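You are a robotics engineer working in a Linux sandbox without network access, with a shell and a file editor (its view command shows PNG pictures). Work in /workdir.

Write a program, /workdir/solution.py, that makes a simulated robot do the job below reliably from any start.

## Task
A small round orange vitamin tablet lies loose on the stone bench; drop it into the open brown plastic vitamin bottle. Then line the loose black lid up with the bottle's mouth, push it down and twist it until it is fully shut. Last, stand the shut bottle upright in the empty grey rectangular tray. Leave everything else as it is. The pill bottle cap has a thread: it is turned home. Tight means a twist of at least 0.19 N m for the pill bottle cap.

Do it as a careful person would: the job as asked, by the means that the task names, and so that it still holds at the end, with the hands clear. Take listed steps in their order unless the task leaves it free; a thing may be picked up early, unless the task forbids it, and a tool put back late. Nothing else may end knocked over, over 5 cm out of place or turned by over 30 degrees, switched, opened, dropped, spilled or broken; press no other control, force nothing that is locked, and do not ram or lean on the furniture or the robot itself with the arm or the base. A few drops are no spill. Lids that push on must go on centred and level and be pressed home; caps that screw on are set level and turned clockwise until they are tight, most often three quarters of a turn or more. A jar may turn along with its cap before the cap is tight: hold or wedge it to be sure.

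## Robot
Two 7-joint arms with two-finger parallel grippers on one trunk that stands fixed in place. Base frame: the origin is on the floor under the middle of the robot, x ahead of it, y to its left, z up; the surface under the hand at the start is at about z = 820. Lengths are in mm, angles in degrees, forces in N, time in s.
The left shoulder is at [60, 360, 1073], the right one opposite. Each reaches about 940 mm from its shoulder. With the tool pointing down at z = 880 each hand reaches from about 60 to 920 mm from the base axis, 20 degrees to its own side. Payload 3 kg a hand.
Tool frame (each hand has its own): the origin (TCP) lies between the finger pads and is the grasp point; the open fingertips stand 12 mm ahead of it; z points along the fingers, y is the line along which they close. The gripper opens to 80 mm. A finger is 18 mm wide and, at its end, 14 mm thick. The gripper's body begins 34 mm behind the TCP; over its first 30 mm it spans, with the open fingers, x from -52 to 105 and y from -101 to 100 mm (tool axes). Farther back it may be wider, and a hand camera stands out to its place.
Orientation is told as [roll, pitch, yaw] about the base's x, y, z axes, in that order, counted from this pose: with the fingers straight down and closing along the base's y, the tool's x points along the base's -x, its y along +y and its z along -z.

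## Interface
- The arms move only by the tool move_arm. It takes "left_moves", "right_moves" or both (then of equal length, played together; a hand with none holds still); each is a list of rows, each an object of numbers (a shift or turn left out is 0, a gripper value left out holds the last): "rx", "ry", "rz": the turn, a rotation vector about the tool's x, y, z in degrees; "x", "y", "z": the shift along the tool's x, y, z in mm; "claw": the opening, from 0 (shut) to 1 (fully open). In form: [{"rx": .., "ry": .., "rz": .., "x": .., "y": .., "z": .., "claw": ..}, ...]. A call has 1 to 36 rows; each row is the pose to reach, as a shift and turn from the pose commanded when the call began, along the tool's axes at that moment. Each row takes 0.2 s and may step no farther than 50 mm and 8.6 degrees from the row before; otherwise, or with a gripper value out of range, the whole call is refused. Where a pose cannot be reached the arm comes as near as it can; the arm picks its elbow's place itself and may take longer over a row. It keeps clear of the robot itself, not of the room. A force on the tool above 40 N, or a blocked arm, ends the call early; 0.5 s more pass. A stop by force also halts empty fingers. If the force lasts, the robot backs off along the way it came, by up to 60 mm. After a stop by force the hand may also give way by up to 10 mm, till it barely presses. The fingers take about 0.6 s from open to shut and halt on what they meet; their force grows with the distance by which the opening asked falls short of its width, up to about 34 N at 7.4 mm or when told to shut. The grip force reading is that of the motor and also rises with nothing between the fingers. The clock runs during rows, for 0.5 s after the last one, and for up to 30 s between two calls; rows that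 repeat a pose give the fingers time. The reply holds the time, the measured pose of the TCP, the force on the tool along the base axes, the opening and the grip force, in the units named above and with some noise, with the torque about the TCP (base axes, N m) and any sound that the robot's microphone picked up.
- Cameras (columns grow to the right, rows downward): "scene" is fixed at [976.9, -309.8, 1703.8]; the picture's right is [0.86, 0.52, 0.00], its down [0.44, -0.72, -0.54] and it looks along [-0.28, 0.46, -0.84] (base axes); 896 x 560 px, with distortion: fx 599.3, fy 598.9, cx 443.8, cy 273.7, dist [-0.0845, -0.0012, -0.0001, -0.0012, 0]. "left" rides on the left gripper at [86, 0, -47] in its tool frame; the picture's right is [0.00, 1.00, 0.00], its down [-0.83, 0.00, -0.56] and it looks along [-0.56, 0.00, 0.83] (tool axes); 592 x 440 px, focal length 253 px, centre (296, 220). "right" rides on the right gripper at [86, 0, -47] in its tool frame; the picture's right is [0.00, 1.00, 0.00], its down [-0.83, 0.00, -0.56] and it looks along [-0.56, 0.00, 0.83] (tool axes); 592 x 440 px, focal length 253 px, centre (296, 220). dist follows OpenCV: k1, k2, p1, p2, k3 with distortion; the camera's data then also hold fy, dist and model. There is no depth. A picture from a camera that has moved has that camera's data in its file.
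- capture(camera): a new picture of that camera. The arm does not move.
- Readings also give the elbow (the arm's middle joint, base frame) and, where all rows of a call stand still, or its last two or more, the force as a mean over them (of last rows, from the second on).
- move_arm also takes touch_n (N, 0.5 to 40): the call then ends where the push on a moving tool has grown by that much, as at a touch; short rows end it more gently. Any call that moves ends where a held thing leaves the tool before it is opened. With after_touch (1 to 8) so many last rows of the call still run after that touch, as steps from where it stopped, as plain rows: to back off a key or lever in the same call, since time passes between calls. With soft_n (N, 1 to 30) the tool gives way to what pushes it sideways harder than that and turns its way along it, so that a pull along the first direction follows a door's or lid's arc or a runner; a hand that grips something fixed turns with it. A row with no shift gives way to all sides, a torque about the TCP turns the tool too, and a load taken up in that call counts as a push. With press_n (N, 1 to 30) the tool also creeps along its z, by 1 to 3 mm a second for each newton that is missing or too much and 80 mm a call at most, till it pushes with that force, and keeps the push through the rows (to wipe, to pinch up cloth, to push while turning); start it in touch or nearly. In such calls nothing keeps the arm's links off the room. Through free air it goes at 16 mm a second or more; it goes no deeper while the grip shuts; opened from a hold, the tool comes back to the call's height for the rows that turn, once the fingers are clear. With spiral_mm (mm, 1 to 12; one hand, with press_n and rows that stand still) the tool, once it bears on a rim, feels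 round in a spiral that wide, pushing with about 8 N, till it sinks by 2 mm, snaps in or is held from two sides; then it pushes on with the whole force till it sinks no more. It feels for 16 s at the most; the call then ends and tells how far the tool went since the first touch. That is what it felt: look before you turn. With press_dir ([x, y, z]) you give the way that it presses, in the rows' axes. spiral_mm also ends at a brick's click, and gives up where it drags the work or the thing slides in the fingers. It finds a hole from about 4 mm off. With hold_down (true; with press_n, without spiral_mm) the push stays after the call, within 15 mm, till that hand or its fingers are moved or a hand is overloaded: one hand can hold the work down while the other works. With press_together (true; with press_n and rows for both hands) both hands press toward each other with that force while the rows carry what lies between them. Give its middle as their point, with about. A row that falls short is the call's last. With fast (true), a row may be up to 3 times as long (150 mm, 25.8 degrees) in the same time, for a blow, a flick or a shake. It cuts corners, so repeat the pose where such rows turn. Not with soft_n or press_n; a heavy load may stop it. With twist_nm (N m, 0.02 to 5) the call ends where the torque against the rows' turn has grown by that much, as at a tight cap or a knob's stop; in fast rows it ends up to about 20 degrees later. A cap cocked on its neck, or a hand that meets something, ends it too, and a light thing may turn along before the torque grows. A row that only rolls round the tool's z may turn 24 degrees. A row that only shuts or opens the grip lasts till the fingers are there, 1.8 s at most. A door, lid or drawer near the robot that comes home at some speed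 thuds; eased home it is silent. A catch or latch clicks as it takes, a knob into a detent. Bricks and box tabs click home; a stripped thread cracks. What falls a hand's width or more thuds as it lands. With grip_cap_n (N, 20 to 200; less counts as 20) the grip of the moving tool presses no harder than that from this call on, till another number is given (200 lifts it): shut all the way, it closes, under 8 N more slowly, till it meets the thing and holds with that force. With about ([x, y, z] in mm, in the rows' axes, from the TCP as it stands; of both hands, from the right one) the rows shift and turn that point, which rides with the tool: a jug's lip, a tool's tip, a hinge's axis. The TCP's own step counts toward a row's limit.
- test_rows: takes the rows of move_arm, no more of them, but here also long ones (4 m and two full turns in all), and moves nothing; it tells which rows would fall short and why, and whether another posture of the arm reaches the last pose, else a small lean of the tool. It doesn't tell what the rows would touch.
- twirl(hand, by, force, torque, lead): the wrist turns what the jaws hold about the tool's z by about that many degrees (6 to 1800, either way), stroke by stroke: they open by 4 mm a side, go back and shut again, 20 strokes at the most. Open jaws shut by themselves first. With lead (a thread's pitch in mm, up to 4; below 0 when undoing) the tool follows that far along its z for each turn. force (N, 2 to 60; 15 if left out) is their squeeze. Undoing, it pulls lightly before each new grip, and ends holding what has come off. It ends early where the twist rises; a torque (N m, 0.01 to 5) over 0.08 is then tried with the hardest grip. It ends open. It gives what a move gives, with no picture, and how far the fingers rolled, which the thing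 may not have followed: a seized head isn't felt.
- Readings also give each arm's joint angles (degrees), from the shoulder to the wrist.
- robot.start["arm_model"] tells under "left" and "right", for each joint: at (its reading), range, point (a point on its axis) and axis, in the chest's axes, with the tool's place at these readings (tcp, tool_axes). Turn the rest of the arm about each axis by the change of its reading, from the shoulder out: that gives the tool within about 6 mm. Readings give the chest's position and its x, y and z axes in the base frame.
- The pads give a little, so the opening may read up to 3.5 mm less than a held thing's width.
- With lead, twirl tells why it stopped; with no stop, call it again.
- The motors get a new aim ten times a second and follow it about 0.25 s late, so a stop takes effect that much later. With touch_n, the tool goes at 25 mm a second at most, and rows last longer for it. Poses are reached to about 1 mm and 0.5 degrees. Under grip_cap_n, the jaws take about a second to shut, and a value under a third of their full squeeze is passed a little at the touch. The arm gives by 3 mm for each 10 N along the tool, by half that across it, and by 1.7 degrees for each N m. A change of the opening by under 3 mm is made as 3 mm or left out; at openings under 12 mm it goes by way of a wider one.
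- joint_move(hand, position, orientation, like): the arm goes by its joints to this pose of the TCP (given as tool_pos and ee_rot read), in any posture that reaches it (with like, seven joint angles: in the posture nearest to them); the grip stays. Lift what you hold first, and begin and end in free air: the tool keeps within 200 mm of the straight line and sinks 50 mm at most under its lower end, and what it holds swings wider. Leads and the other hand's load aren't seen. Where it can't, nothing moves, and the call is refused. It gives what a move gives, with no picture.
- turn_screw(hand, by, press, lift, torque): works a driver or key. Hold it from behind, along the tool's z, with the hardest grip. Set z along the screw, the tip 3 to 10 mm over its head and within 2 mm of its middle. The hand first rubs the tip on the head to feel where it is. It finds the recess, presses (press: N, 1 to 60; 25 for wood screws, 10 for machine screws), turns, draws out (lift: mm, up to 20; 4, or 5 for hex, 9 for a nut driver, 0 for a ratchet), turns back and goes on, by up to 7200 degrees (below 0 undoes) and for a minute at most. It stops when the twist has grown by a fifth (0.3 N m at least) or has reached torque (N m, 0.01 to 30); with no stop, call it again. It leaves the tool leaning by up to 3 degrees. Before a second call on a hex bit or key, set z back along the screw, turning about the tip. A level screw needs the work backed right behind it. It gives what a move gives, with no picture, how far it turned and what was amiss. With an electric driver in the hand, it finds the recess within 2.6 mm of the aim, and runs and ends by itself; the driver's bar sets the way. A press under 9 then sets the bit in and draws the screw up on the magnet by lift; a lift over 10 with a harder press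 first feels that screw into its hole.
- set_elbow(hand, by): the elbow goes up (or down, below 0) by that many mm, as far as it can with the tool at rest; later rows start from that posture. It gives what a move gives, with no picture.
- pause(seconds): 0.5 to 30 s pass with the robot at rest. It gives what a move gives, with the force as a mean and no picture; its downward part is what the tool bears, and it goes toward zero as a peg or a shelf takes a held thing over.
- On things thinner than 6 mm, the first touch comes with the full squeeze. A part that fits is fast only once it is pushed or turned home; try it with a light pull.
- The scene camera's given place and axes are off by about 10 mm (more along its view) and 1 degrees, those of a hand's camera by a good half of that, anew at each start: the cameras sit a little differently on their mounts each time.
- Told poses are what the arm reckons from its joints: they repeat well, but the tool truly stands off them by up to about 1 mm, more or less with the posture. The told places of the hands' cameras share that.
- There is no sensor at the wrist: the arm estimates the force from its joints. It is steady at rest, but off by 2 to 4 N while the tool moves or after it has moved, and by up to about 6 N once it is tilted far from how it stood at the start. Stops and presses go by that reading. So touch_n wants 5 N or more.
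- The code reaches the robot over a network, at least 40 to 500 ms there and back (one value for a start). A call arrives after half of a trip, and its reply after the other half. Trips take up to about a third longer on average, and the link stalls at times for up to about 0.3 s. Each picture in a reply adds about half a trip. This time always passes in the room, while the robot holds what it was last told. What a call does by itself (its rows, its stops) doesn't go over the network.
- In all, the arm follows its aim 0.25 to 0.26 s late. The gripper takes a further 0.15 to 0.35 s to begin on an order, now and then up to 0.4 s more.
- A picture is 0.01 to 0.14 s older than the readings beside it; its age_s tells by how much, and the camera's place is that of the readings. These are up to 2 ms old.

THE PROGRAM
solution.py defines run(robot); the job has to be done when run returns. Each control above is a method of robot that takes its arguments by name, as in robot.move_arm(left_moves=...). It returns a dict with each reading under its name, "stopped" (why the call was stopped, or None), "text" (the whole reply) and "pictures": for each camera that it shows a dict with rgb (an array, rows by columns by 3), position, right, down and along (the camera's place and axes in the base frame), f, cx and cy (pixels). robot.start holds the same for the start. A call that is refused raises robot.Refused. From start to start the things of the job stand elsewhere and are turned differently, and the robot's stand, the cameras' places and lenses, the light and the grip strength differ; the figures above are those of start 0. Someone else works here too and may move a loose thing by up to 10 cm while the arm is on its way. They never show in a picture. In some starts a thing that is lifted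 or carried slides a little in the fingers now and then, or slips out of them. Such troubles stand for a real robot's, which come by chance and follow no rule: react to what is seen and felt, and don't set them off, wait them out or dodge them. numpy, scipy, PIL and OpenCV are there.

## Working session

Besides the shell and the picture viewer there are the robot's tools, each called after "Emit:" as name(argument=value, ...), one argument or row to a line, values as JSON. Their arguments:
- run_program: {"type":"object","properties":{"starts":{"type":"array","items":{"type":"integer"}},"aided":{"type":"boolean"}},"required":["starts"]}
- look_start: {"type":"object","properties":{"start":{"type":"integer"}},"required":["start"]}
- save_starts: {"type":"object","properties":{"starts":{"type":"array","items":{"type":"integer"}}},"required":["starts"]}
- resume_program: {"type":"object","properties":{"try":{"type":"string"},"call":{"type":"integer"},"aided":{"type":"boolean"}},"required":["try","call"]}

Start 0 reads:
time: 0.0
left_tool_pos: [581.1, 313.2, 1116.1]
left_ee_rot: [0.0, 0.0, 0.0]
left_wrist_force: [0.0, 0.0, 0.0]
left_ft_torque: [0.0, 0.0, 0.0]
left_width: 80.0
left_gripper_force: 0.1
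left_joint angles: [1.8, -6.0, 3.2, 118.8, 0.4, 67.1, 4.8]
left_elbow: [108.9, 353.9, 1396.0]
right_tool_pos: [628.8, -160.9, 1156.0]
right_ee_rot: [0.0, 0.0, 0.0]
right_wrist_force: [0.0, 0.0, 0.0]
right_ft_torque: [0.0, 0.0, 0.0]
right_width: 80.0
right_gripper_force: 0.1
right_joint angles: [14.6, 7.3, 5.0, 96.7, -0.7, 76.0, 19.7]
right_elbow: [175.9, -322.0, 1375.9]
chest position: [-0.1, 0.1, 1072.9]
chest axes: [[1.0, 0.0004, 0.0], [-0.0004, 1.0, 0.0], [0.0, 0.0, 1.0]]
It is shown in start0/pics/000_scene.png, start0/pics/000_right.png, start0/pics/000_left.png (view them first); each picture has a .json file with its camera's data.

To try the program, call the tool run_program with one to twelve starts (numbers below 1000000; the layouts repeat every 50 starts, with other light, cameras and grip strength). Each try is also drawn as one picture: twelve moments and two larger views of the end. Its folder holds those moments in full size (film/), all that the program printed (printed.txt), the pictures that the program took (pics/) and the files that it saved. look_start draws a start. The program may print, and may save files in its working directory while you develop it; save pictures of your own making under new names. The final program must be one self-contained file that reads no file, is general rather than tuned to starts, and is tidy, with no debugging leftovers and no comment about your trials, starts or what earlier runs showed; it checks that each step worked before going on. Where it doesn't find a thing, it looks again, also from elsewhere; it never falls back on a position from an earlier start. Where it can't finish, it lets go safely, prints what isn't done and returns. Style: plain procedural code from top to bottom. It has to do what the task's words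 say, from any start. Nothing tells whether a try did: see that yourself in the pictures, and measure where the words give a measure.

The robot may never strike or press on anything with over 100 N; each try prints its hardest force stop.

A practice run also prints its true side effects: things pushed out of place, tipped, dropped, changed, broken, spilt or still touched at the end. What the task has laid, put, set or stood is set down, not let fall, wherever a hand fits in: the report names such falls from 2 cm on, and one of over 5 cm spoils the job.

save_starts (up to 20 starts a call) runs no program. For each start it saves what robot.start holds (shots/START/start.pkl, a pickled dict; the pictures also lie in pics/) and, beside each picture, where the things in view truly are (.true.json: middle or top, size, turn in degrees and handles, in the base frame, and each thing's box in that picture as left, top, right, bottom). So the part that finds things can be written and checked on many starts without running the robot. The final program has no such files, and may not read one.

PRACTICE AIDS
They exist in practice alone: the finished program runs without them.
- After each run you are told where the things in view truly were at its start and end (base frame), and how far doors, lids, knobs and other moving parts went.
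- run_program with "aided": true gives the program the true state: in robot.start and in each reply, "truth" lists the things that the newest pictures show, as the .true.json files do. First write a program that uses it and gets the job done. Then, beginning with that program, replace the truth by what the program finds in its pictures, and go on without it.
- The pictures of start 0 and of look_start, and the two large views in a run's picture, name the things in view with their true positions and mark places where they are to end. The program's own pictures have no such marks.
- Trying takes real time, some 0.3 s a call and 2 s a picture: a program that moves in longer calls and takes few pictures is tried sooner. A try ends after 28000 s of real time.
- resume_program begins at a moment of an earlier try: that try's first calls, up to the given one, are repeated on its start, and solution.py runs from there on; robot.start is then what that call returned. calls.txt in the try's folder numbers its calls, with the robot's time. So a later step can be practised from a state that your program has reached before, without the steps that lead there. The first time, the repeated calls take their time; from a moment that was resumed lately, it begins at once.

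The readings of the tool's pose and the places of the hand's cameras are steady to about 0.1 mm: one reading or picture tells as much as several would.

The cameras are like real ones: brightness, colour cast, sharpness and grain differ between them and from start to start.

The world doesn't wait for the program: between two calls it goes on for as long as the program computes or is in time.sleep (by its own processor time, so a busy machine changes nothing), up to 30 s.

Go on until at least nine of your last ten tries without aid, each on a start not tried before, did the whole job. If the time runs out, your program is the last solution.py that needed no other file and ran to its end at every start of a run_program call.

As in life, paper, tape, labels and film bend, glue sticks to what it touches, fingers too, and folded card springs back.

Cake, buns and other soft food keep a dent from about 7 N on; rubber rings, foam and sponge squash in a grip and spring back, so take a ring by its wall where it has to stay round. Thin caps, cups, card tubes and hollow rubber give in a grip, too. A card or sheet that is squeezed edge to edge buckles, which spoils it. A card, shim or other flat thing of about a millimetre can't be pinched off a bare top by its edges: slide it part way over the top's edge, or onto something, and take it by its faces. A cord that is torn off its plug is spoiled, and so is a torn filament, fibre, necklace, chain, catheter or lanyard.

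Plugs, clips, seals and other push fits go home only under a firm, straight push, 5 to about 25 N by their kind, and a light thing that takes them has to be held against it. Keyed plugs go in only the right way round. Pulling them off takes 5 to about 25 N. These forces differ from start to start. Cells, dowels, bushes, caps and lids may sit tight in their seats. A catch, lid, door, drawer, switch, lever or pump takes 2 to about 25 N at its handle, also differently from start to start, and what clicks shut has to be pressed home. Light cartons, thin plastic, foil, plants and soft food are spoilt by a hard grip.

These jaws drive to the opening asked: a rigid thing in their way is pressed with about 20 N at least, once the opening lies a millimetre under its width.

```bash
cd /workdir; ls -laR . | head -50; cat start0/pics/*.json; nproc; python3 -V; python3 -c "import cv2, scipy, numpy; print(cv2.__version__, scipy.__version__, numpy.__version__)"; pip list 2>/dev/null
```

```text
.:
total 16
drwxr-xr-x  4 agent agent 4096 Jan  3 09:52 .
drwxr-xr-x 22 root  root  4096 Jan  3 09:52 ..
drwxr-xr-x  2 agent agent 4096 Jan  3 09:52 pics
drwxr-xr-x  3 agent agent 4096 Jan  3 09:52 start0

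./pics:
total 8
drwxr-xr-x 2 agent agent 4096 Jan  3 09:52 .
drwxr-xr-x 4 agent agent 4096 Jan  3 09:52 ..

./start0:
total 12
drwxr-xr-x 3 agent agent 4096 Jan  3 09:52 .
drwxr-xr-x 4 agent agent 4096 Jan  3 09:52 ..
drwxr-xr-x 2 agent agent 4096 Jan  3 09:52 pics

./start0/pics:
total 1612
drwxr-xr-x 2 agent agent   4096 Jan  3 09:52 .
drwxr-xr-x 3 agent agent   4096 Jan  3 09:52 ..
-rw-r--r-- 1 agent agent    193 Jan  1  1970 000_left.json
-rw-r--r-- 1 agent agent 416056 Jan  1  1970 000_left.png
-rw-r--r-- 1 agent agent    196 Jan  1  1970 000_right.json
-rw-r--r-- 1 agent agent 439404 Jan  1  1970 000_right.png
-rw-r--r-- 1 agent agent    276 Jan  1  1970 000_scene.json
-rw-r--r-- 1 agent agent 769501 Jan  1  1970 000_scene.png
{"position": [495.2, 313.2, 1163.0], "right": [0.0017, 1.0, -0.0012], "down": [0.8257, -0.0007, 0.564], "along": [0.564, -0.0019, -0.8257], "f": 253.1, "cx": 296.0, "cy": 220.0, "age_s": 0.047}{"position": [542.0, -160.5, 1202.9], "right": [0.0012, 1.0, -0.0015], "down": [0.8262, -0.0001, 0.5635], "along": [0.5635, -0.0019, -0.8262], "f": 253.1, "cx": 296.0, "cy": 220.0, "age_s": 0.045}{"position": [976.9, -309.8, 1703.8], "right": [0.8565, 0.5162, 0.0], "down": [0.4356, -0.7227, -0.5366], "along": [-0.277, 0.4596, -0.8438], "f": 599.3, "cx": 443.8, "cy": 273.7, "fy": 598.9, "dist": [-0.0845, -0.0012, -0.0001, -0.0012, 0], "model": "radial", "age_s": 0.076}2
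Python 3.13.15
4.12.0 1.16.1 2.3.5
```

View /workdir/start0/pics/000_scene.png

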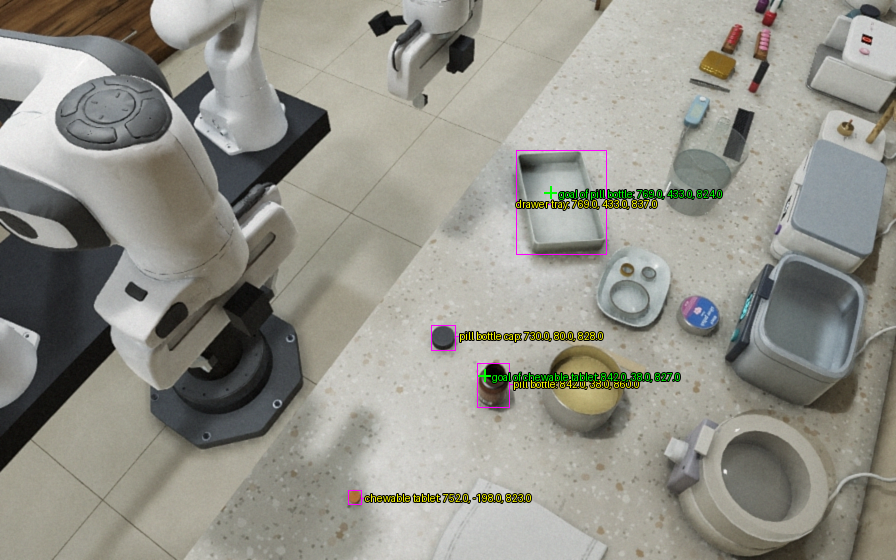

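View /workdir/start0/pics/000_right.png

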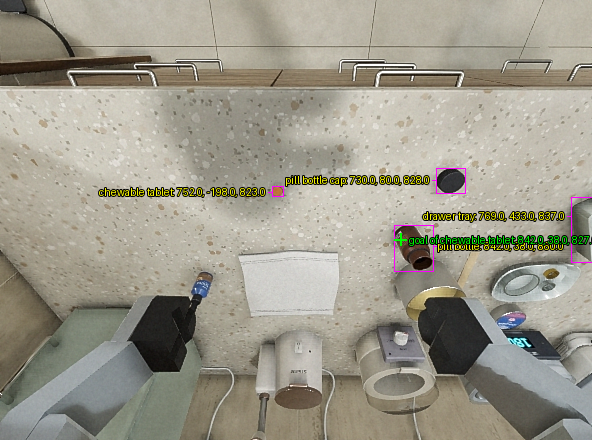

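View /workdir/start0/pics/000_left.png

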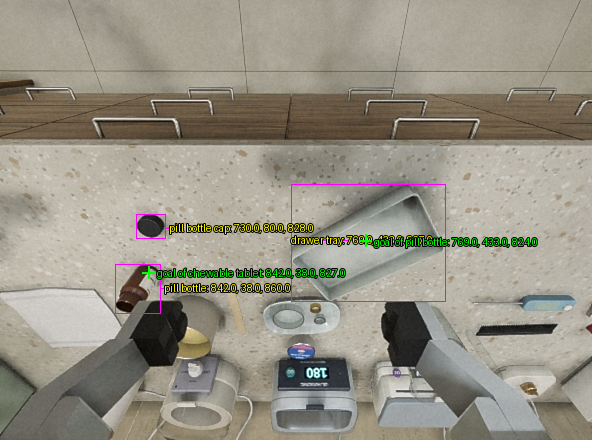

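Emit:
save_starts(
  starts=[0,1,2,3,4,5,6,7,8,9,10,11,12,13,14,15,16,17,18,19],
)

```text
shots/0: start.pkl, pics/000_scene.true.json, pics/000_right.true.json, pics/000_left.true.json
shots/1: start.pkl, pics/000_scene.true.json, pics/000_right.true.json, pics/000_left.true.json
shots/2: start.pkl, pics/000_scene.true.json, pics/000_right.true.json, pics/000_left.true.json
shots/3: start.pkl, pics/000_scene.true.json, pics/000_right.true.json, pics/000_left.true.json
shots/4: start.pkl, pics/000_scene.true.json, pics/000_right.true.json, pics/000_left.true.json
shots/5: start.pkl, pics/000_scene.true.json, pics/000_right.true.json, pics/000_left.true.json
shots/6: start.pkl, pics/000_scene.true.json, pics/000_right.true.json, pics/000_left.true.json
shots/7: start.pkl, pics/000_scene.true.json, pics/000_right.true.json, pics/000_left.true.json
shots/8: start.pkl, pics/000_scene.true.json, pics/000_right.true.json, pics/000_left.true.json
shots/9: start.pkl, pics/000_scene.true.json, pics/000_right.true.json, pics/000_left.true.json
shots/10: start.pkl, pics/000_scene.true.json, pics/000_right.true.json, pics/000_left.true.json
shots/11: start.pkl, pics/000_scene.true.json, pics/000_right.true.json, pics/000_left.true.json
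shots/12: start.pkl, pics/000_scene.true.json, pics/000_right.true.json, pics/000_left.true.json
shots/13: start.pkl, pics/000_scene.true.json, pics/000_right.true.json, pics/000_left.true.json
shots/14: start.pkl, pics/000_scene.true.json, pics/000_right.true.json, pics/000_left.true.json
shots/15: start.pkl, pics/000_scene.true.json, pics/000_right.true.json, pics/000_left.true.json
shots/16: start.pkl, pics/000_scene.true.json, pics/000_right.true.json, pics/000_left.true.json
shots/17: start.pkl, pics/000_scene.true.json, pics/000_right.true.json, pics/000_left.true.json
shots/18: start.pkl, pics/000_scene.true.json, pics/000_right.true.json, pics/000_left.true.json
shots/19: start.pkl, pics/000_scene.true.json, pics/000_right.true.json, pics/000_left.true.json
```

```bash
cd /workdir; ls -R shots/0; for c in scene left right; do cat shots/0/pics/000_$c.true.json; echo; done; python3 -c "
import pickle
d=pickle.load(open('shots/0/start.pkl','rb'))
for k,v in d.items():
    if k=='pictures':
        for c,p in v.items(): print(c,{a:(b.shape if a=='rgb' else b) for a,b in p.items()})
    else: print(k,repr(v))
"
```

```text
shots/0:
pics
start.pkl

shots/0/pics:
000_left.json
000_left.png
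000_left.true.json
000_right.json
000_right.png
000_right.true.json
000_scene.json
000_scene.png
000_scene.true.json
{"time_s": 0.0, "things": [{"name": "chewable tablet", "centre": [752.0, -198.0, 823.0], "size": [18.0, 18.0, 6.0], "yaw": 65.0, "tilt": 0, "foot_top_z": [820.0, 826.0], "box": [348, 490, 361, 504]}, {"name": "pill bottle", "centre": [842.0, 38.0, 860.0], "size": [44.0, 44.0, 80.0], "yaw": 172.0, "tilt": 0, "foot_top_z": [820.0, 900.0], "box": [477, 363, 509, 407]}, {"name": "unit2 drawer3 in tray", "top": [769.0, 433.0, 824.0], "size": [124.0, 214.0], "yaw": 35.0}, {"name": "drawer tray", "centre": [769.0, 433.0, 837.0], "size": [130.0, 220.0, 35.0], "yaw": 35.0, "tilt": 0, "foot_top_z": [820.0, 855.0], "box": [516, 150, 606, 254]}, {"name": "pill bottle cap", "centre": [730.0, 80.0, 828.0], "size": [37.0, 37.0, 16.0], "yaw": 90.0, "tilt": 0, "foot_top_z": [820.0, 836.0], "box": [431, 325, 455, 350]}]}
{"time_s": 0.0, "things": [{"name": "chewable tablet", "centre": [752.0, -198.0, 823.0], "size": [18.0, 18.0, 6.0], "yaw": 65.0, "tilt": 0, "foot_top_z": [820.0, 826.0]}, {"name": "pill bottle", "centre": [842.0, 38.0, 860.0], "size": [44.0, 44.0, 80.0], "yaw": 172.0, "tilt": 0, "foot_top_z": [820.0, 900.0], "box": [115, 264, 160, 313]}, {"name": "unit2 drawer3 in tray", "top": [769.0, 433.0, 824.0], "size": [124.0, 214.0], "yaw": 35.0}, {"name": "drawer tray", "centre": [769.0, 433.0, 837.0], "size": [130.0, 220.0, 35.0], "yaw": 35.0, "tilt": 0, "foot_top_z": [820.0, 855.0], "box": [291, 184, 445, 301]}, {"name": "pill bottle cap", "centre": [730.0, 80.0, 828.0], "size": [37.0, 37.0, 16.0], "yaw": 90.0, "tilt": 0, "foot_top_z": [820.0, 836.0], "box": [136, 214, 165, 238]}]}
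{"time_s": 0.0, "things": [{"name": "chewable tablet", "centre": [752.0, -198.0, 823.0], "size": [18.0, 18.0, 6.0], "yaw": 65.0, "tilt": 0, "foot_top_z": [820.0, 826.0], "box": [272, 186, 283, 196]}, {"name": "pill bottle", "centre": [842.0, 38.0, 860.0], "size": [44.0, 44.0, 80.0], "yaw": 172.0, "tilt": 0, "foot_top_z": [820.0, 900.0], "box": [394, 225, 433, 271]}, {"name": "unit2 drawer3 in tray", "top": [769.0, 433.0, 824.0], "size": [124.0, 214.0], "yaw": 35.0}, {"name": "drawer tray", "centre": [769.0, 433.0, 837.0], "size": [130.0, 220.0, 35.0], "yaw": 35.0, "tilt": 0, "foot_top_z": [820.0, 855.0], "box": [571, 197, 592, 262]}, {"name": "pill bottle cap", "centre": [730.0, 80.0, 828.0], "size": [37.0, 37.0, 16.0], "yaw": 90.0, "tilt": 0, "foot_top_z": [820.0, 836.0], "box": [436, 168, 465, 193]}]}
stopped None
text 'time: 0.0\nleft_tool_pos: [581.1, 313.2, 1116.1]\nleft_ee_rot: [0.0, 0.0, 0.0]\nleft_wrist_force: [0.0, 0.0, 0.0]\nleft_ft_torque: [0.0, 0.0, 0.0]\nleft_width: 80.0\nleft_gripper_force: 0.1\nleft_joint angles: [1.8, -6.0, 3.2, 118.8, 0.4, 67.1, 4.8]\nleft_elbow: [108.9, 353.9, 1396.0]\nright_tool_pos: [628.8, -160.9, 1156.0]\nright_ee_rot: [0.0, 0.0, 0.0]\nright_wrist_force: [0.0, 0.0, 0.0]\nright_ft_torque: [0.0, 0.0, 0.0]\nright_width: 80.0\nright_gripper_force: 0.1\nright_joint angles: [14.6, 7.3, 5.0, 96.7, -0.7, 76.0, 19.7]\nright_elbow: [175.9, -322.0, 1375.9]\nchest position: [-0.1, 0.1, 1072.9]\nchest axes: [[1.0, 0.0004, 0.0], [-0.0004, 1.0, 0.0], [0.0, 0.0, 1.0]]'
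time 0.0
left_tool_pos [581.1, 313.2, 1116.1]
left_ee_rot [0.0, 0.0, 0.0]
left_wrist_force [0.0, 0.0, 0.0]
left_ft_torque [0.0, 0.0, 0.0]
left_width 80.0
left_gripper_force 0.1
left_joint angles [1.8, -6.0, 3.2, 118.8, 0.4, 67.1, 4.8]
left_elbow [108.9, 353.9, 1396.0]
right_tool_pos [628.8, -160.9, 1156.0]
right_ee_rot [0.0, 0.0, 0.0]
right_wrist_force [0.0, 0.0, 0.0]
right_ft_torque [0.0, 0.0, 0.0]
right_width 80.0
right_gripper_force 0.1
right_joint angles [14.6, 7.3, 5.0, 96.7, -0.7, 76.0, 19.7]
right_elbow [175.9, -322.0, 1375.9]
chest position [-0.1, 0.1, 1072.9]
chest axes [[1.0, 0.0004, 0.0], [-0.0004, 1.0, 0.0], [0.0, 0.0, 1.0]]
scene {'position': array([ 976.9, -309.8, 1703.8]), 'right': array([0.8565, 0.5162, 0.    ]), 'down': array([ 0.4356, -0.7227, -0.5366]), 'along': array([-0.277 ,  0.4596, -0.8438]), 'f': 599.3, 'cx': 443.8, 'cy': 273.7, 'fy': 598.9, 'dist': array([-0.0845, -0.0012, -0.0001, -0.0012,  0.    ]), 'model': 'radial', 'age_s': 0.076, 'rgb': (560, 896, 3)}
right {'position': array([ 542. , -160.5, 1202.9]), 'right': array([ 0.0012,  1.    , -0.0015]), 'down': array([ 8.262e-01, -1.000e-04,  5.635e-01]), 'along': array([ 0.5635, -0.0019, -0.8262]), 'f': 253.1, 'cx': 296.0, 'cy': 220.0, 'age_s': 0.045, 'rgb': (440, 592, 3)}
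left {'position': array([ 495.2,  313.2, 1163. ]), 'right': array([ 0.0017,  1.    , -0.0012]), 'down': array([ 8.257e-01, -7.000e-04,  5.640e-01]), 'along': array([ 0.564 , -0.0019, -0.8257]), 'f': 253.1, 'cx': 296.0, 'cy': 220.0, 'age_s': 0.047, 'rgb': (440, 592, 3)}
arm_model {'left': {'at': [1.82, -5.96, 3.2, 118.78, 0.36, 67.13, 4.85], 'range': [[-164.0, 164.0], [-99.0, 99.0], [-164.0, 164.0], [6.0, 174.0], [-164.0, 164.0], [-33.0, 179.0], [-209.0, 119.0]], 'point': [[60.0, 360.0, 0.0], [60.0, 360.0, 0.0], [27.2, 361.0, 314.3], [108.9, 353.8, 322.8], [493.4, 320.6, 249.9], [493.4, 320.6, 249.9], [581.2, 313.2, 143.0]], 'axis': [[0.0, 0.0, -1.0], [0.0317, 0.9995, 0.0], [0.1038, -0.0033, -0.9946], [0.0871, 0.9962, 0.0058], [-0.9184, 0.0781, 0.3879], [0.0847, 0.9964, 0.0], [-0.0007, 0.0, 1.0]], 'slides': [False, False, False, False, False, False, False], 'tcp': [581.3, 313.2, 43.0], 'tool_axes': [[-1.0, 0.0003, -0.0007], [0.0003, 1.0, 0.0], [0.0007, 0.0, -1.0]]}, 'right': {'at': [14.62, 7.32, 4.98, 96.72, -0.67, 75.99, 19.7], 'range': [[-164.0, 164.0], [-99.0, 99.0], [-164.0, 164.0], [6.0, 174.0], [-164.0, 164.0], [-33.0, 179.0], [-209.0, 119.0]], 'point': [[60.0, -360.0, 0.0], [60.0, -360.0, 0.0], [98.9, -349.8, 313.4], [176.0, -322.3, 303.0], [545.9, -190.8, 290.1], [545.9, -190.8, 290.1], [628.7, -161.2, 183.0]], 'axis': [[0.0, 0.0, 1.0], [-0.2523, 0.9676, 0.0], [0.1232, 0.0321, 0.9919], [-0.3347, 0.9423, 0.0111], [0.9134, 0.3273, -0.2421], [-0.3374, 0.9414, -0.0003], [0.0001, -0.0003, -1.0]], 'slides': [False, False, False, False, False, False, False], 'tcp': [628.7, -161.2, 83.0], 'tool_axes': [[-1.0, -0.0003, -0.0001], [-0.0003, 1.0, -0.0003], [0.0001, -0.0003, -1.0]]}}
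```

```bash
cd /workdir; cat > tab.py <<'E'
import pickle, json, glob, os, sys
import numpy as np
for s in sorted(int(x) for x in os.listdir('shots')):
    d=pickle.load(open(f'shots/{s}/start.pkl','rb'))
    t={}
    for c in ['scene','left','right']:
        for th in json.load(open(f'shots/{s}/pics/000_{c}.true.json'))['things']:
            e=t.setdefault(th['name'],dict(th,seen=''))
            if 'box' in th: e['seen']+=c[0]
    print(s,'L',d['left_tool_pos'],'R',d['right_tool_pos'],'cam',d['pictures']['scene']['position'], d['chest position'])
    for n,e in t.items():
        if 'centre' in e: print('    ',n,e['centre'],e['size'],e['yaw'],e['foot_top_z'],e['seen'])
E
python3 tab.py
cat > mont.py <<'E'
import sys, cv2, numpy as np
def mont(files,cols,out,scale=1):
    ims=[cv2.imread(f) for f in files]
    ims=[cv2.resize(i,None,fx=scale,fy=scale,interpolation=cv2.INTER_AREA if scale<1 else cv2.INTER_CUBIC) for i in ims]
    h=max(i.shape[0] for i in ims); w=max(i.shape[1] for i in ims)
    rows=(len(ims)+cols-1)//cols
    M=np.zeros((rows*h,cols*w,3),np.uint8)
    for k,i in enumerate(ims):
        cv2.putText(i,files[k][-34:],(4,14),0,0.45,(0,0,255),1)
        M[k//cols*h:k//cols*h+i.shape[0],k%cols*w:k%cols*w+i.shape[1]]=i
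    cv2.imwrite(out,M)
if __name__=='__main__':
    mont(sys.argv[4:],int(sys.argv[2]),sys.argv[1],float(sys.argv[3]))
E
mkdir -p v; python3 mont.py v/a.png 2 1 shots/{1,2,3,4,5,6}/pics/000_scene.png
```

```text
0 L [581.1, 313.2, 1116.1] R [628.8, -160.9, 1156.0] cam [ 976.9 -309.8 1703.8] [-0.1, 0.1, 1072.9]
     chewable tablet [752.0, -198.0, 823.0] [18.0, 18.0, 6.0] 65.0 [820.0, 826.0] sr
     pill bottle [842.0, 38.0, 860.0] [44.0, 44.0, 80.0] 172.0 [820.0, 900.0] slr
     drawer tray [769.0, 433.0, 837.0] [130.0, 220.0, 35.0] 35.0 [820.0, 855.0] slr
     pill bottle cap [730.0, 80.0, 828.0] [37.0, 37.0, 16.0] 90.0 [820.0, 836.0] slr
1 L [627.0, 233.2, 1175.2] R [470.2, -241.9, 1126.2] cam [ 762.5 -224.5 2281.3] [0.1, 0.0, 1072.9]
     chewable tablet [578.0, -367.0, 823.0] [18.0, 18.0, 6.0] 59.0 [820.0, 826.0] sr
     pill bottle [618.0, -62.0, 860.0] [44.0, 44.0, 80.0] 104.0 [820.0, 900.0] slr
     pill bottle cap [680.0, 80.0, 828.0] [37.0, 37.0, 16.0] 90.0 [820.0, 836.0] slr
     drawer tray [745.0, 449.0, 837.0] [130.0, 220.0, 35.0] -3.0 [820.0, 855.0] slr
2 L [634.0, 291.6, 1127.5] R [587.9, -275.8, 1209.4] cam [ 314.1 -714.2 1535.4] [0.1, -0.0, 1072.8]
     chewable tablet [837.0, -372.0, 823.0] [18.0, 18.0, 6.0] -121.0 [820.0, 826.0] sr
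     pill bottle [639.0, -111.0, 860.0] [44.0, 44.0, 80.0] 70.0 [820.0, 900.0] slr
     drawer tray [708.0, 462.0, 837.0] [130.0, 220.0, 35.0] -73.0 [820.0, 855.0] sl
     pill bottle cap [680.0, 80.0, 828.0] [37.0, 37.0, 16.0] 90.0 [820.0, 836.0] slr
     ring [888.0, 359.0, 828.0] [24.0, 21.0, 8.0] 90.0 [824.0, 832.0] sllrr
     bangle [912.0, 302.0, 831.0] [68.0, 68.0, 14.0] 90.0 [824.0, 838.0] slr
     trinket dish [910.0, 330.0, 829.0] [160.0, 111.0, 18.0] 94.0 [820.0, 838.0] slr
     wax spatula [910.0, 190.0, 821.0] [18.0, 2.0, 150.0] 93.0 [820.0, 822.0] slr
     wax pot [910.0, 100.0, 856.0] [110.0, 110.0, 72.0] -90.0 [820.0, 892.0] slr
3 L [594.5, 160.5, 1199.5] R [320.2, -689.6, 1128.3] cam [ 490.  -218.1 2030.3] [0.1, -0.1, 1073.1]
     chewable tablet [831.0, -488.0, 823.0] [18.0, 18.0, 6.0] -148.0 [820.0, 826.0] sr
     pill bottle [830.0, -154.0, 860.0] [44.0, 44.0, 80.0] -17.0 [820.0, 900.0] slr
     drawer tray [701.0, 186.0, 837.0] [130.0, 220.0, 35.0] -169.0 [820.0, 855.0] sl
     pill bottle cap [730.0, 30.0, 828.0] [37.0, 37.0, 16.0] 90.0 [820.0, 836.0] sl
4 L [463.2, 256.4, 1217.4] R [593.6, -213.9, 1204.3] cam [ 361.4 -659.7 1378.8] [-0.1, -0.1, 1073.0]
     chewable tablet [767.0, -217.0, 823.0] [18.0, 18.0, 6.0] -91.0 [820.0, 826.0] slr
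     pill bottle [585.0, -114.0, 860.0] [44.0, 44.0, 80.0] -100.0 [820.0, 900.0] slr
5 L [522.2, 173.4, 1160.7] R [512.0, -265.0, 1115.0] cam [ 645.  -284.9 1850.9] [-0.2, -0.2, 1073.1]
     chewable tablet [573.0, -390.0, 823.0] [18.0, 18.0, 6.0] 158.0 [820.0, 826.0] sr
     pill bottle [632.0, -110.0, 860.0] [44.0, 44.0, 80.0] -63.0 [820.0, 900.0] slr
     drawer tray [669.0, 255.0, 837.0] [130.0, 220.0, 35.0] 51.0 [820.0, 855.0] slr
     pill bottle cap [680.0, 80.0, 828.0] [37.0, 37.0, 16.0] 90.0 [820.0, 836.0] slr
6 L [332.2, 51.8, 1127.5] R [509.4, -280.4, 1116.4] cam [ 856.7  -86.1 1870.7] [0.0, 0.1, 1073.0]
     chewable tablet [777.0, -377.0, 823.0] [18.0, 18.0, 6.0] -85.0 [820.0, 826.0] slr
     pill bottle [598.0, -196.0, 860.0] [44.0, 44.0, 80.0] -89.0 [820.0, 900.0] slr
7 L [629.0, 227.3, 1173.0] R [547.3, -204.3, 1206.0] cam [ 665.6  190.4 1882.6] [-0.1, -0.1, 1073.1]
     chewable tablet [719.0, -228.0, 823.0] [18.0, 18.0, 6.0] 42.0 [820.0, 826.0] slr
     pill bottle [642.0, -51.0, 860.0] [44.0, 44.0, 80.0] -37.0 [820.0, 900.0] slr
     drawer tray [666.0, 334.0, 837.0] [130.0, 220.0, 35.0] 36.0 [820.0, 855.0] slr
     pill bottle cap [680.0, 80.0, 828.0] [37.0, 37.0, 16.0] 90.0 [820.0, 836.0] slr
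8 L [600.8, 355.4, 1177.3] R [531.5, -195.1, 1168.4] cam [ 671.3  354.7 1989.6] [0.0, -0.0, 1073.0]
     chewable tablet [837.0, -325.0, 823.0] [18.0, 18.0, 6.0] -31.0 [820.0, 826.0] sr
     pill bottle [774.0, -37.0, 860.0] [44.0, 44.0, 80.0] 53.0 [820.0, 900.0] slr
     drawer tray [772.0, 517.0, 837.0] [130.0, 220.0, 35.0] 13.0 [820.0, 855.0] slr
     pill bottle cap [730.0, 130.0, 828.0] [37.0, 37.0, 16.0] 90.0 [820.0, 836.0] slr
9 L [594.7, 176.4, 1156.8] R [544.3, -367.5, 1153.2] cam [ 913.9   96.6 1907. ] [-0.1, 0.1, 1073.0]
     chewable tablet [724.0, -382.0, 823.0] [18.0, 18.0, 6.0] -146.0 [820.0, 826.0] sr
     pill bottle [803.0, -209.0, 860.0] [44.0, 44.0, 80.0] 17.0 [820.0, 900.0] slr
     pill bottle cap [680.0, 80.0, 828.0] [37.0, 37.0, 16.0] 90.0 [820.0, 836.0] slr
     drawer tray [644.0, 360.0, 837.0] [130.0, 220.0, 35.0] -45.0 [820.0, 855.0] sl
     serum bottle dropper [910.0, -360.0, 893.0] [20.0, 19.0, 38.0] -100.0 [874.0, 912.0] slr
10 L [608.6, 323.0, 1128.0] R [590.0, -157.9, 1171.3] cam [ 777.3  174.9 1865.9] [0.1, -0.2, 1073.0]
     chewable tablet [574.0, -243.0, 823.0] [18.0, 18.0, 6.0] -26.0 [820.0, 826.0] sr
     pill bottle [757.0, 10.0, 860.0] [44.0, 44.0, 80.0] -114.0 [820.0, 900.0] slr
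     drawer tray [689.0, 348.0, 837.0] [130.0, 220.0, 35.0] 26.0 [820.0, 855.0] slr
     pill bottle cap [680.0, 80.0, 828.0] [37.0, 37.0, 16.0] 90.0 [820.0, 836.0] slr
     ring [888.0, 359.0, 828.0] [24.0, 21.0, 8.0] 90.0 [824.0, 832.0] ssllrr
     bangle [912.0, 302.0, 831.0] [68.0, 68.0, 14.0] 90.0 [824.0, 838.0] slr
     trinket dish [910.0, 330.0, 829.0] [160.0, 111.0, 18.0] 94.0 [820.0, 838.0] slr
     wax spatula [910.0, 190.0, 821.0] [18.0, 2.0, 150.0] 93.0 [820.0, 822.0] slr
11 L [515.2, 401.2, 1153.8] R [642.6, -158.1, 1218.0] cam [ 343.9  161.  1842. ] [-0.1, -0.1, 1073.2]
     chewable tablet [729.0, -232.0, 823.0] [18.0, 18.0, 6.0] 97.0 [820.0, 826.0] sr
     pill bottle [790.0, 182.0, 860.0] [44.0, 44.0, 80.0] 24.0 [820.0, 900.0] slr
     drawer tray [696.0, 410.0, 837.0] [130.0, 220.0, 35.0] 94.0 [820.0, 855.0] slr
     serum bottle dropper [910.0, -310.0, 893.0] [20.0, 19.0, 38.0] -100.0 [874.0, 912.0] sr
12 L [472.2, 205.8, 1126.6] R [548.2, -265.2, 1115.2] cam [ 967.6   30.2 1933.1] [0.0, 0.1, 1072.8]
     chewable tablet [642.0, -419.0, 823.0] [18.0, 18.0, 6.0] 16.0 [820.0, 826.0] sr
     pill bottle [637.0, -56.0, 860.0] [44.0, 44.0, 80.0] -168.0 [820.0, 900.0] slr
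     pill bottle cap [730.0, 80.0, 828.0] [37.0, 37.0, 16.0] 90.0 [820.0, 836.0] slr
13 L [546.6, 188.2, 1143.7] R [523.8, -289.7, 1123.7] cam [ 944.8 -144.7 1896.2] [-0.1, 0.1, 1072.9]
     chewable tablet [797.0, -395.0, 823.0] [18.0, 18.0, 6.0] -118.0 [820.0, 826.0] sr
     pill bottle [648.0, -110.0, 860.0] [44.0, 44.0, 80.0] 120.0 [820.0, 900.0] slr
     drawer tray [651.0, 331.0, 837.0] [130.0, 220.0, 35.0] 124.0 [820.0, 855.0] sl
     pill bottle cap [680.0, 30.0, 828.0] [37.0, 37.0, 16.0] 90.0 [820.0, 836.0] slr
14 L [634.0, 208.8, 1139.9] R [558.7, -325.6, 1177.6] cam [ 816.1  133.5 1889.2] [0.0, -0.0, 1072.9]
     chewable tablet [642.0, -53.0, 823.0] [18.0, 18.0, 6.0] 6.0 [820.0, 826.0] slr
     pill bottle [803.0, -225.0, 860.0] [44.0, 44.0, 80.0] -43.0 [820.0, 900.0] slr
     pill bottle cap [730.0, 80.0, 828.0] [37.0, 37.0, 16.0] 90.0 [820.0, 836.0] slr
     drawer tray [724.0, 367.0, 837.0] [130.0, 220.0, 35.0] -55.0 [820.0, 855.0] sl
15 L [560.6, 273.5, 1185.8] R [497.4, -171.1, 1148.1] cam [ 557.5  -34.8 1779. ] [0.0, -0.1, 1072.9]
     chewable tablet [648.0, -25.0, 823.0] [18.0, 18.0, 6.0] 171.0 [820.0, 826.0] slr
     pill bottle [791.0, -32.0, 860.0] [44.0, 44.0, 80.0] -51.0 [820.0, 900.0] slr
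     drawer tray [763.0, 275.0, 837.0] [130.0, 220.0, 35.0] -99.0 [820.0, 855.0] slr
     pill bottle cap [730.0, 80.0, 828.0] [37.0, 37.0, 16.0] 90.0 [820.0, 836.0] slr
16 L [493.0, 248.9, 1160.1] R [580.1, -124.4, 1142.2] cam [ 502.5  244.7 1863.9] [-0.1, -0.0, 1073.0]
     chewable tablet [808.0, -73.0, 823.0] [18.0, 18.0, 6.0] 6.0 [820.0, 826.0] slr
     pill bottle [663.0, 49.0, 860.0] [44.0, 44.0, 80.0] -153.0 [820.0, 900.0] slr
     pill bottle cap [730.0, 80.0, 828.0] [37.0, 37.0, 16.0] 90.0 [820.0, 836.0] slr
17 L [564.3, 269.3, 1115.1] R [647.0, -212.7, 1198.4] cam [ 795.   -43.4 1822.9] [-0.1, 0.1, 1072.9]
     chewable tablet [763.0, -240.0, 823.0] [18.0, 18.0, 6.0] -137.0 [820.0, 826.0] slr
     pill bottle [680.0, 24.0, 860.0] [44.0, 44.0, 80.0] -4.0 [820.0, 900.0] slr
     drawer tray [707.0, 223.0, 837.0] [130.0, 220.0, 35.0] -62.0 [820.0, 855.0] slr
     pill bottle cap [680.0, 80.0, 828.0] [37.0, 37.0, 16.0] 90.0 [820.0, 836.0] slr
     serum bottle dropper [910.0, -360.0, 893.0] [20.0, 19.0, 38.0] -100.0 [874.0, 912.0] r
     ring [888.0, 359.0, 828.0] [24.0, 21.0, 8.0] 90.0 [824.0, 832.0] slr
18 L [545.3, 131.1, 1192.8] R [480.3, -293.6, 1163.2] cam [ 695.8   70.9 1951.2] [0.0, -0.0, 1072.9]
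     chewable tablet [825.0, -343.0, 823.0] [18.0, 18.0, 6.0] -25.0 [820.0, 826.0] slr
     pill bottle [719.0, -159.0, 860.0] [44.0, 44.0, 80.0] -160.0 [820.0, 900.0] slr
     pill bottle cap [680.0, 130.0, 828.0] [37.0, 37.0, 16.0] 90.0 [820.0, 836.0] slr
     drawer tray [621.0, 305.0, 837.0] [130.0, 220.0, 35.0] -172.0 [820.0, 855.0] slr
19 L [594.8, 168.9, 1162.4] R [546.9, -221.4, 1131.7] cam [ 703.5   43.1 2143.8] [0.1, 0.1, 1073.0]
     chewable tablet [612.0, -136.0, 823.0] [18.0, 18.0, 6.0] 76.0 [820.0, 826.0] slr
     pill bottle [723.0, -129.0, 860.0] [44.0, 44.0, 80.0] 83.0 [820.0, 900.0] slr
     drawer tray [656.0, 251.0, 837.0] [130.0, 220.0, 35.0] 84.0 [820.0, 855.0] slr
     pill bottle cap [680.0, 30.0, 828.0] [37.0, 37.0, 16.0] 90.0 [820.0, 836.0] slr
```

View /workdir/v/a.png

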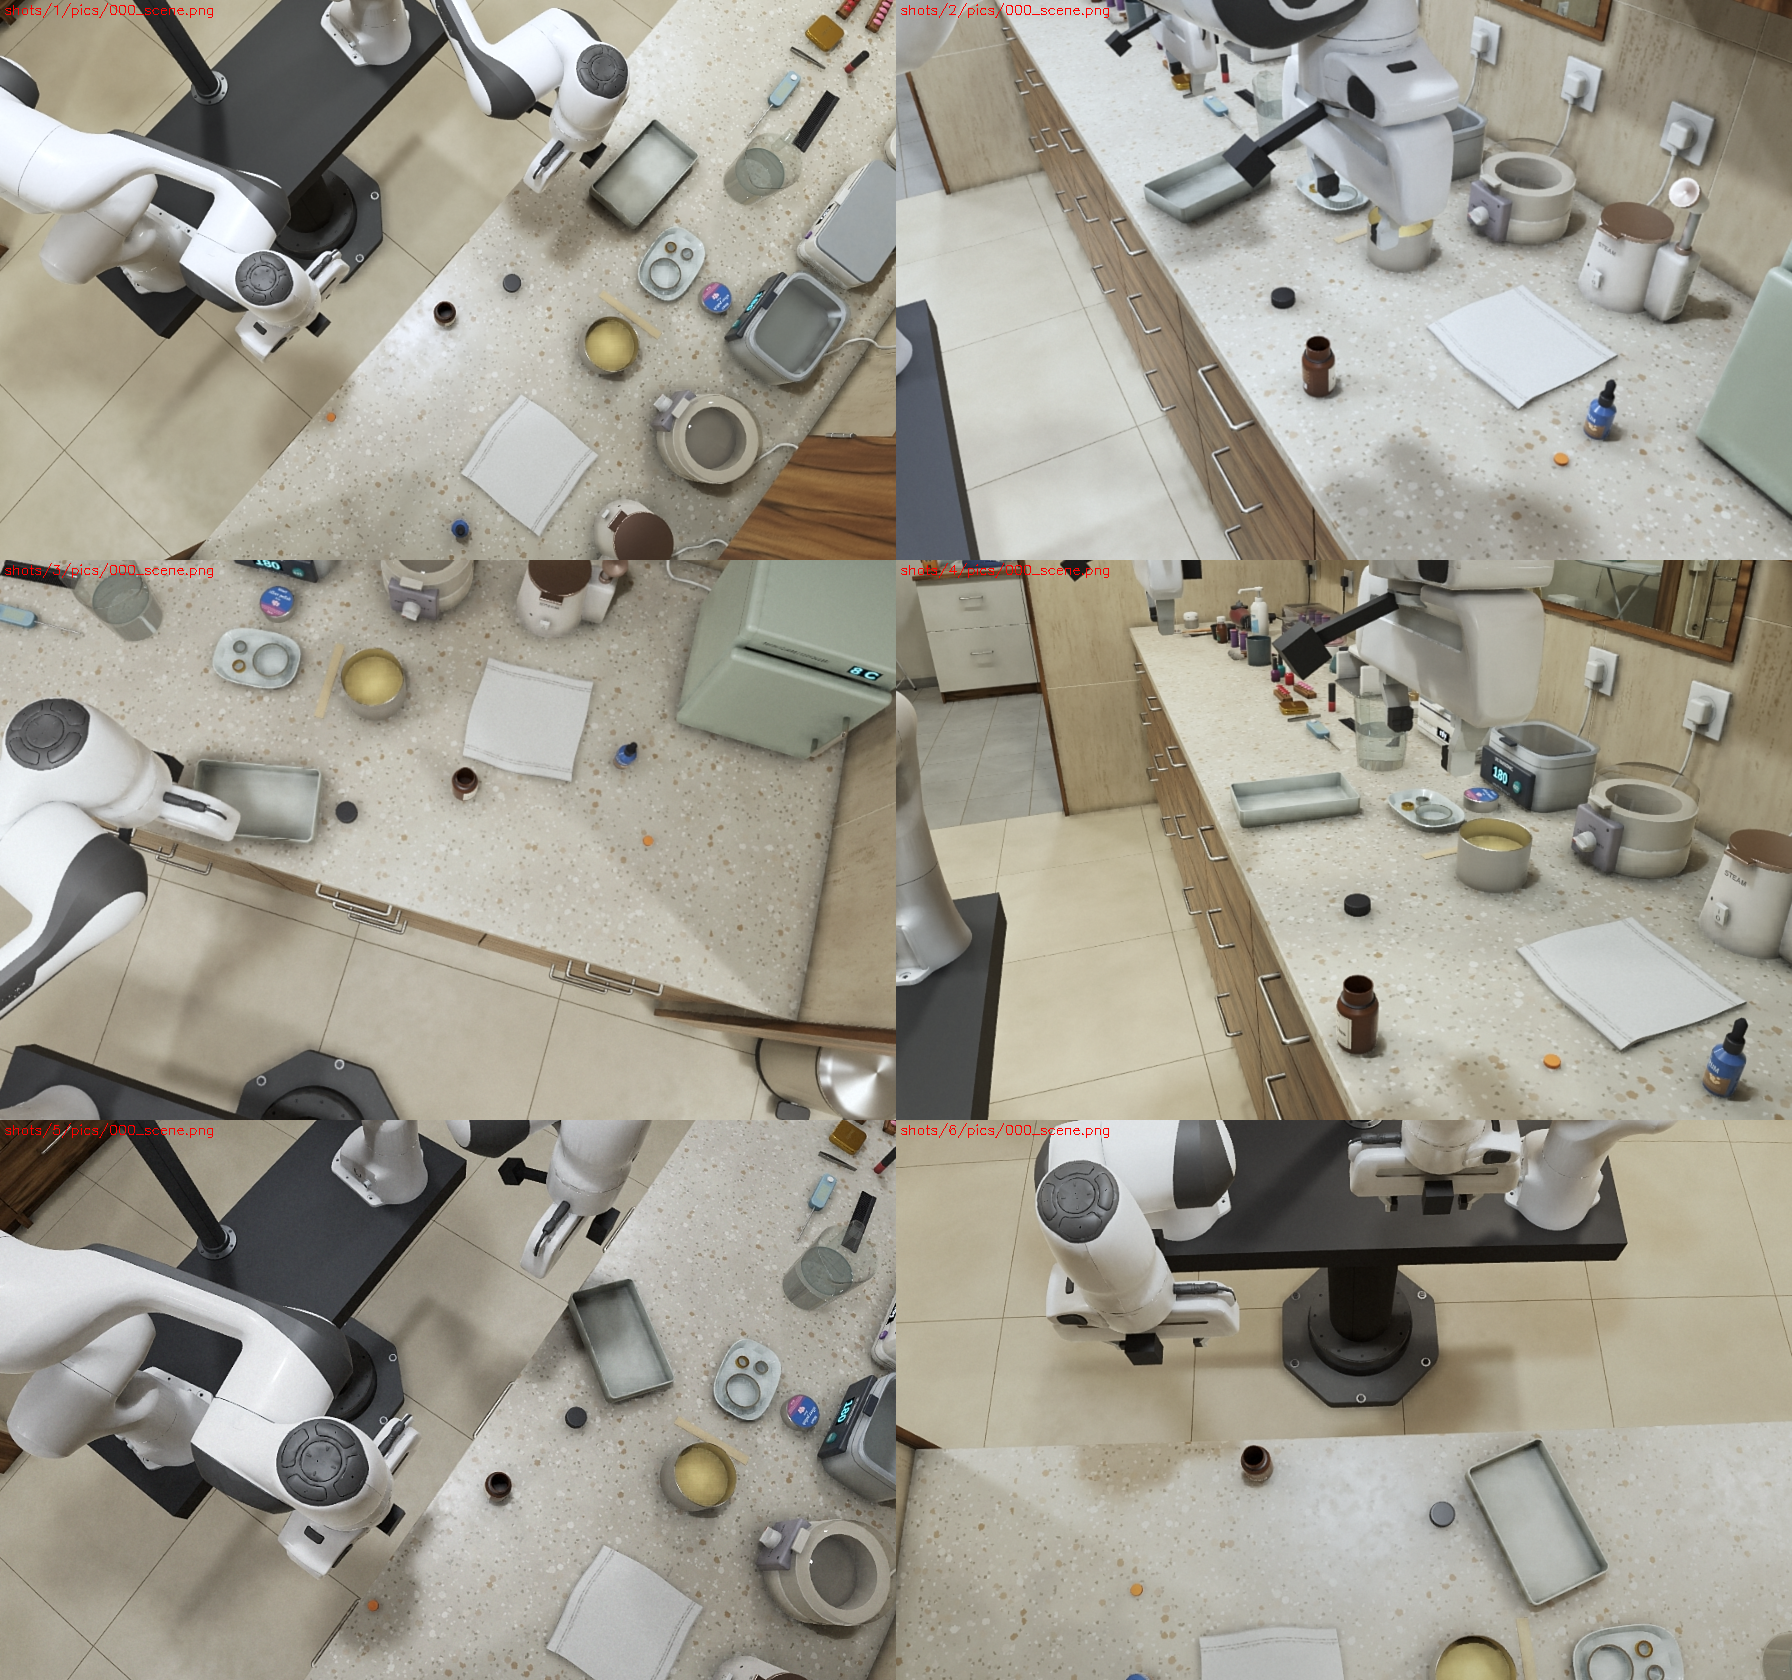

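```bash
cd /workdir; python3 mont.py v/a.png 3 1 shots/{1,2,3,4,6,9}/pics/000_right.png shots/{1,2,3,4,6,9}/pics/000_left.png; python3 -c "
import cv2
i=cv2.imread('shots/4/pics/000_scene.png')
a=cv2.resize(i[320:520,400:700],None,fx=5,fy=5,interpolation=cv2.INTER_CUBIC)
cv2.imwrite('v/b.png',a)
"; cat shots/4/pics/000_scene.true.json;  cat shots/6/pics/000_scene.true.json
```

```text
{"time_s": 0.0, "things": [{"name": "chewable tablet", "centre": [767.0, -217.0, 823.0], "size": [18.0, 18.0, 6.0], "yaw": -91.0, "tilt": 0, "foot_top_z": [820.0, 826.0], "box": [647, 493, 665, 509]}, {"name": "pill bottle", "centre": [585.0, -114.0, 860.0], "size": [44.0, 44.0, 80.0], "yaw": -100.0, "tilt": 0, "foot_top_z": [820.0, 900.0], "box": [440, 414, 484, 495]}, {"name": "unit2 drawer3 in tray", "top": [694.0, 490.0, 824.0], "size": [124.0, 214.0], "yaw": -93.0}]}{"time_s": 0.0, "things": [{"name": "chewable tablet", "centre": [777.0, -377.0, 823.0], "size": [18.0, 18.0, 6.0], "yaw": -85.0, "tilt": 0, "foot_top_z": [820.0, 826.0], "box": [234, 463, 247, 476]}, {"name": "pill bottle", "centre": [598.0, -196.0, 860.0], "size": [44.0, 44.0, 80.0], "yaw": -89.0, "tilt": 0, "foot_top_z": [820.0, 900.0], "box": [344, 325, 378, 362]}, {"name": "unit2 drawer3 in tray", "top": [696.0, 217.0, 824.0], "size": [124.0, 214.0], "yaw": -69.0}]}
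```

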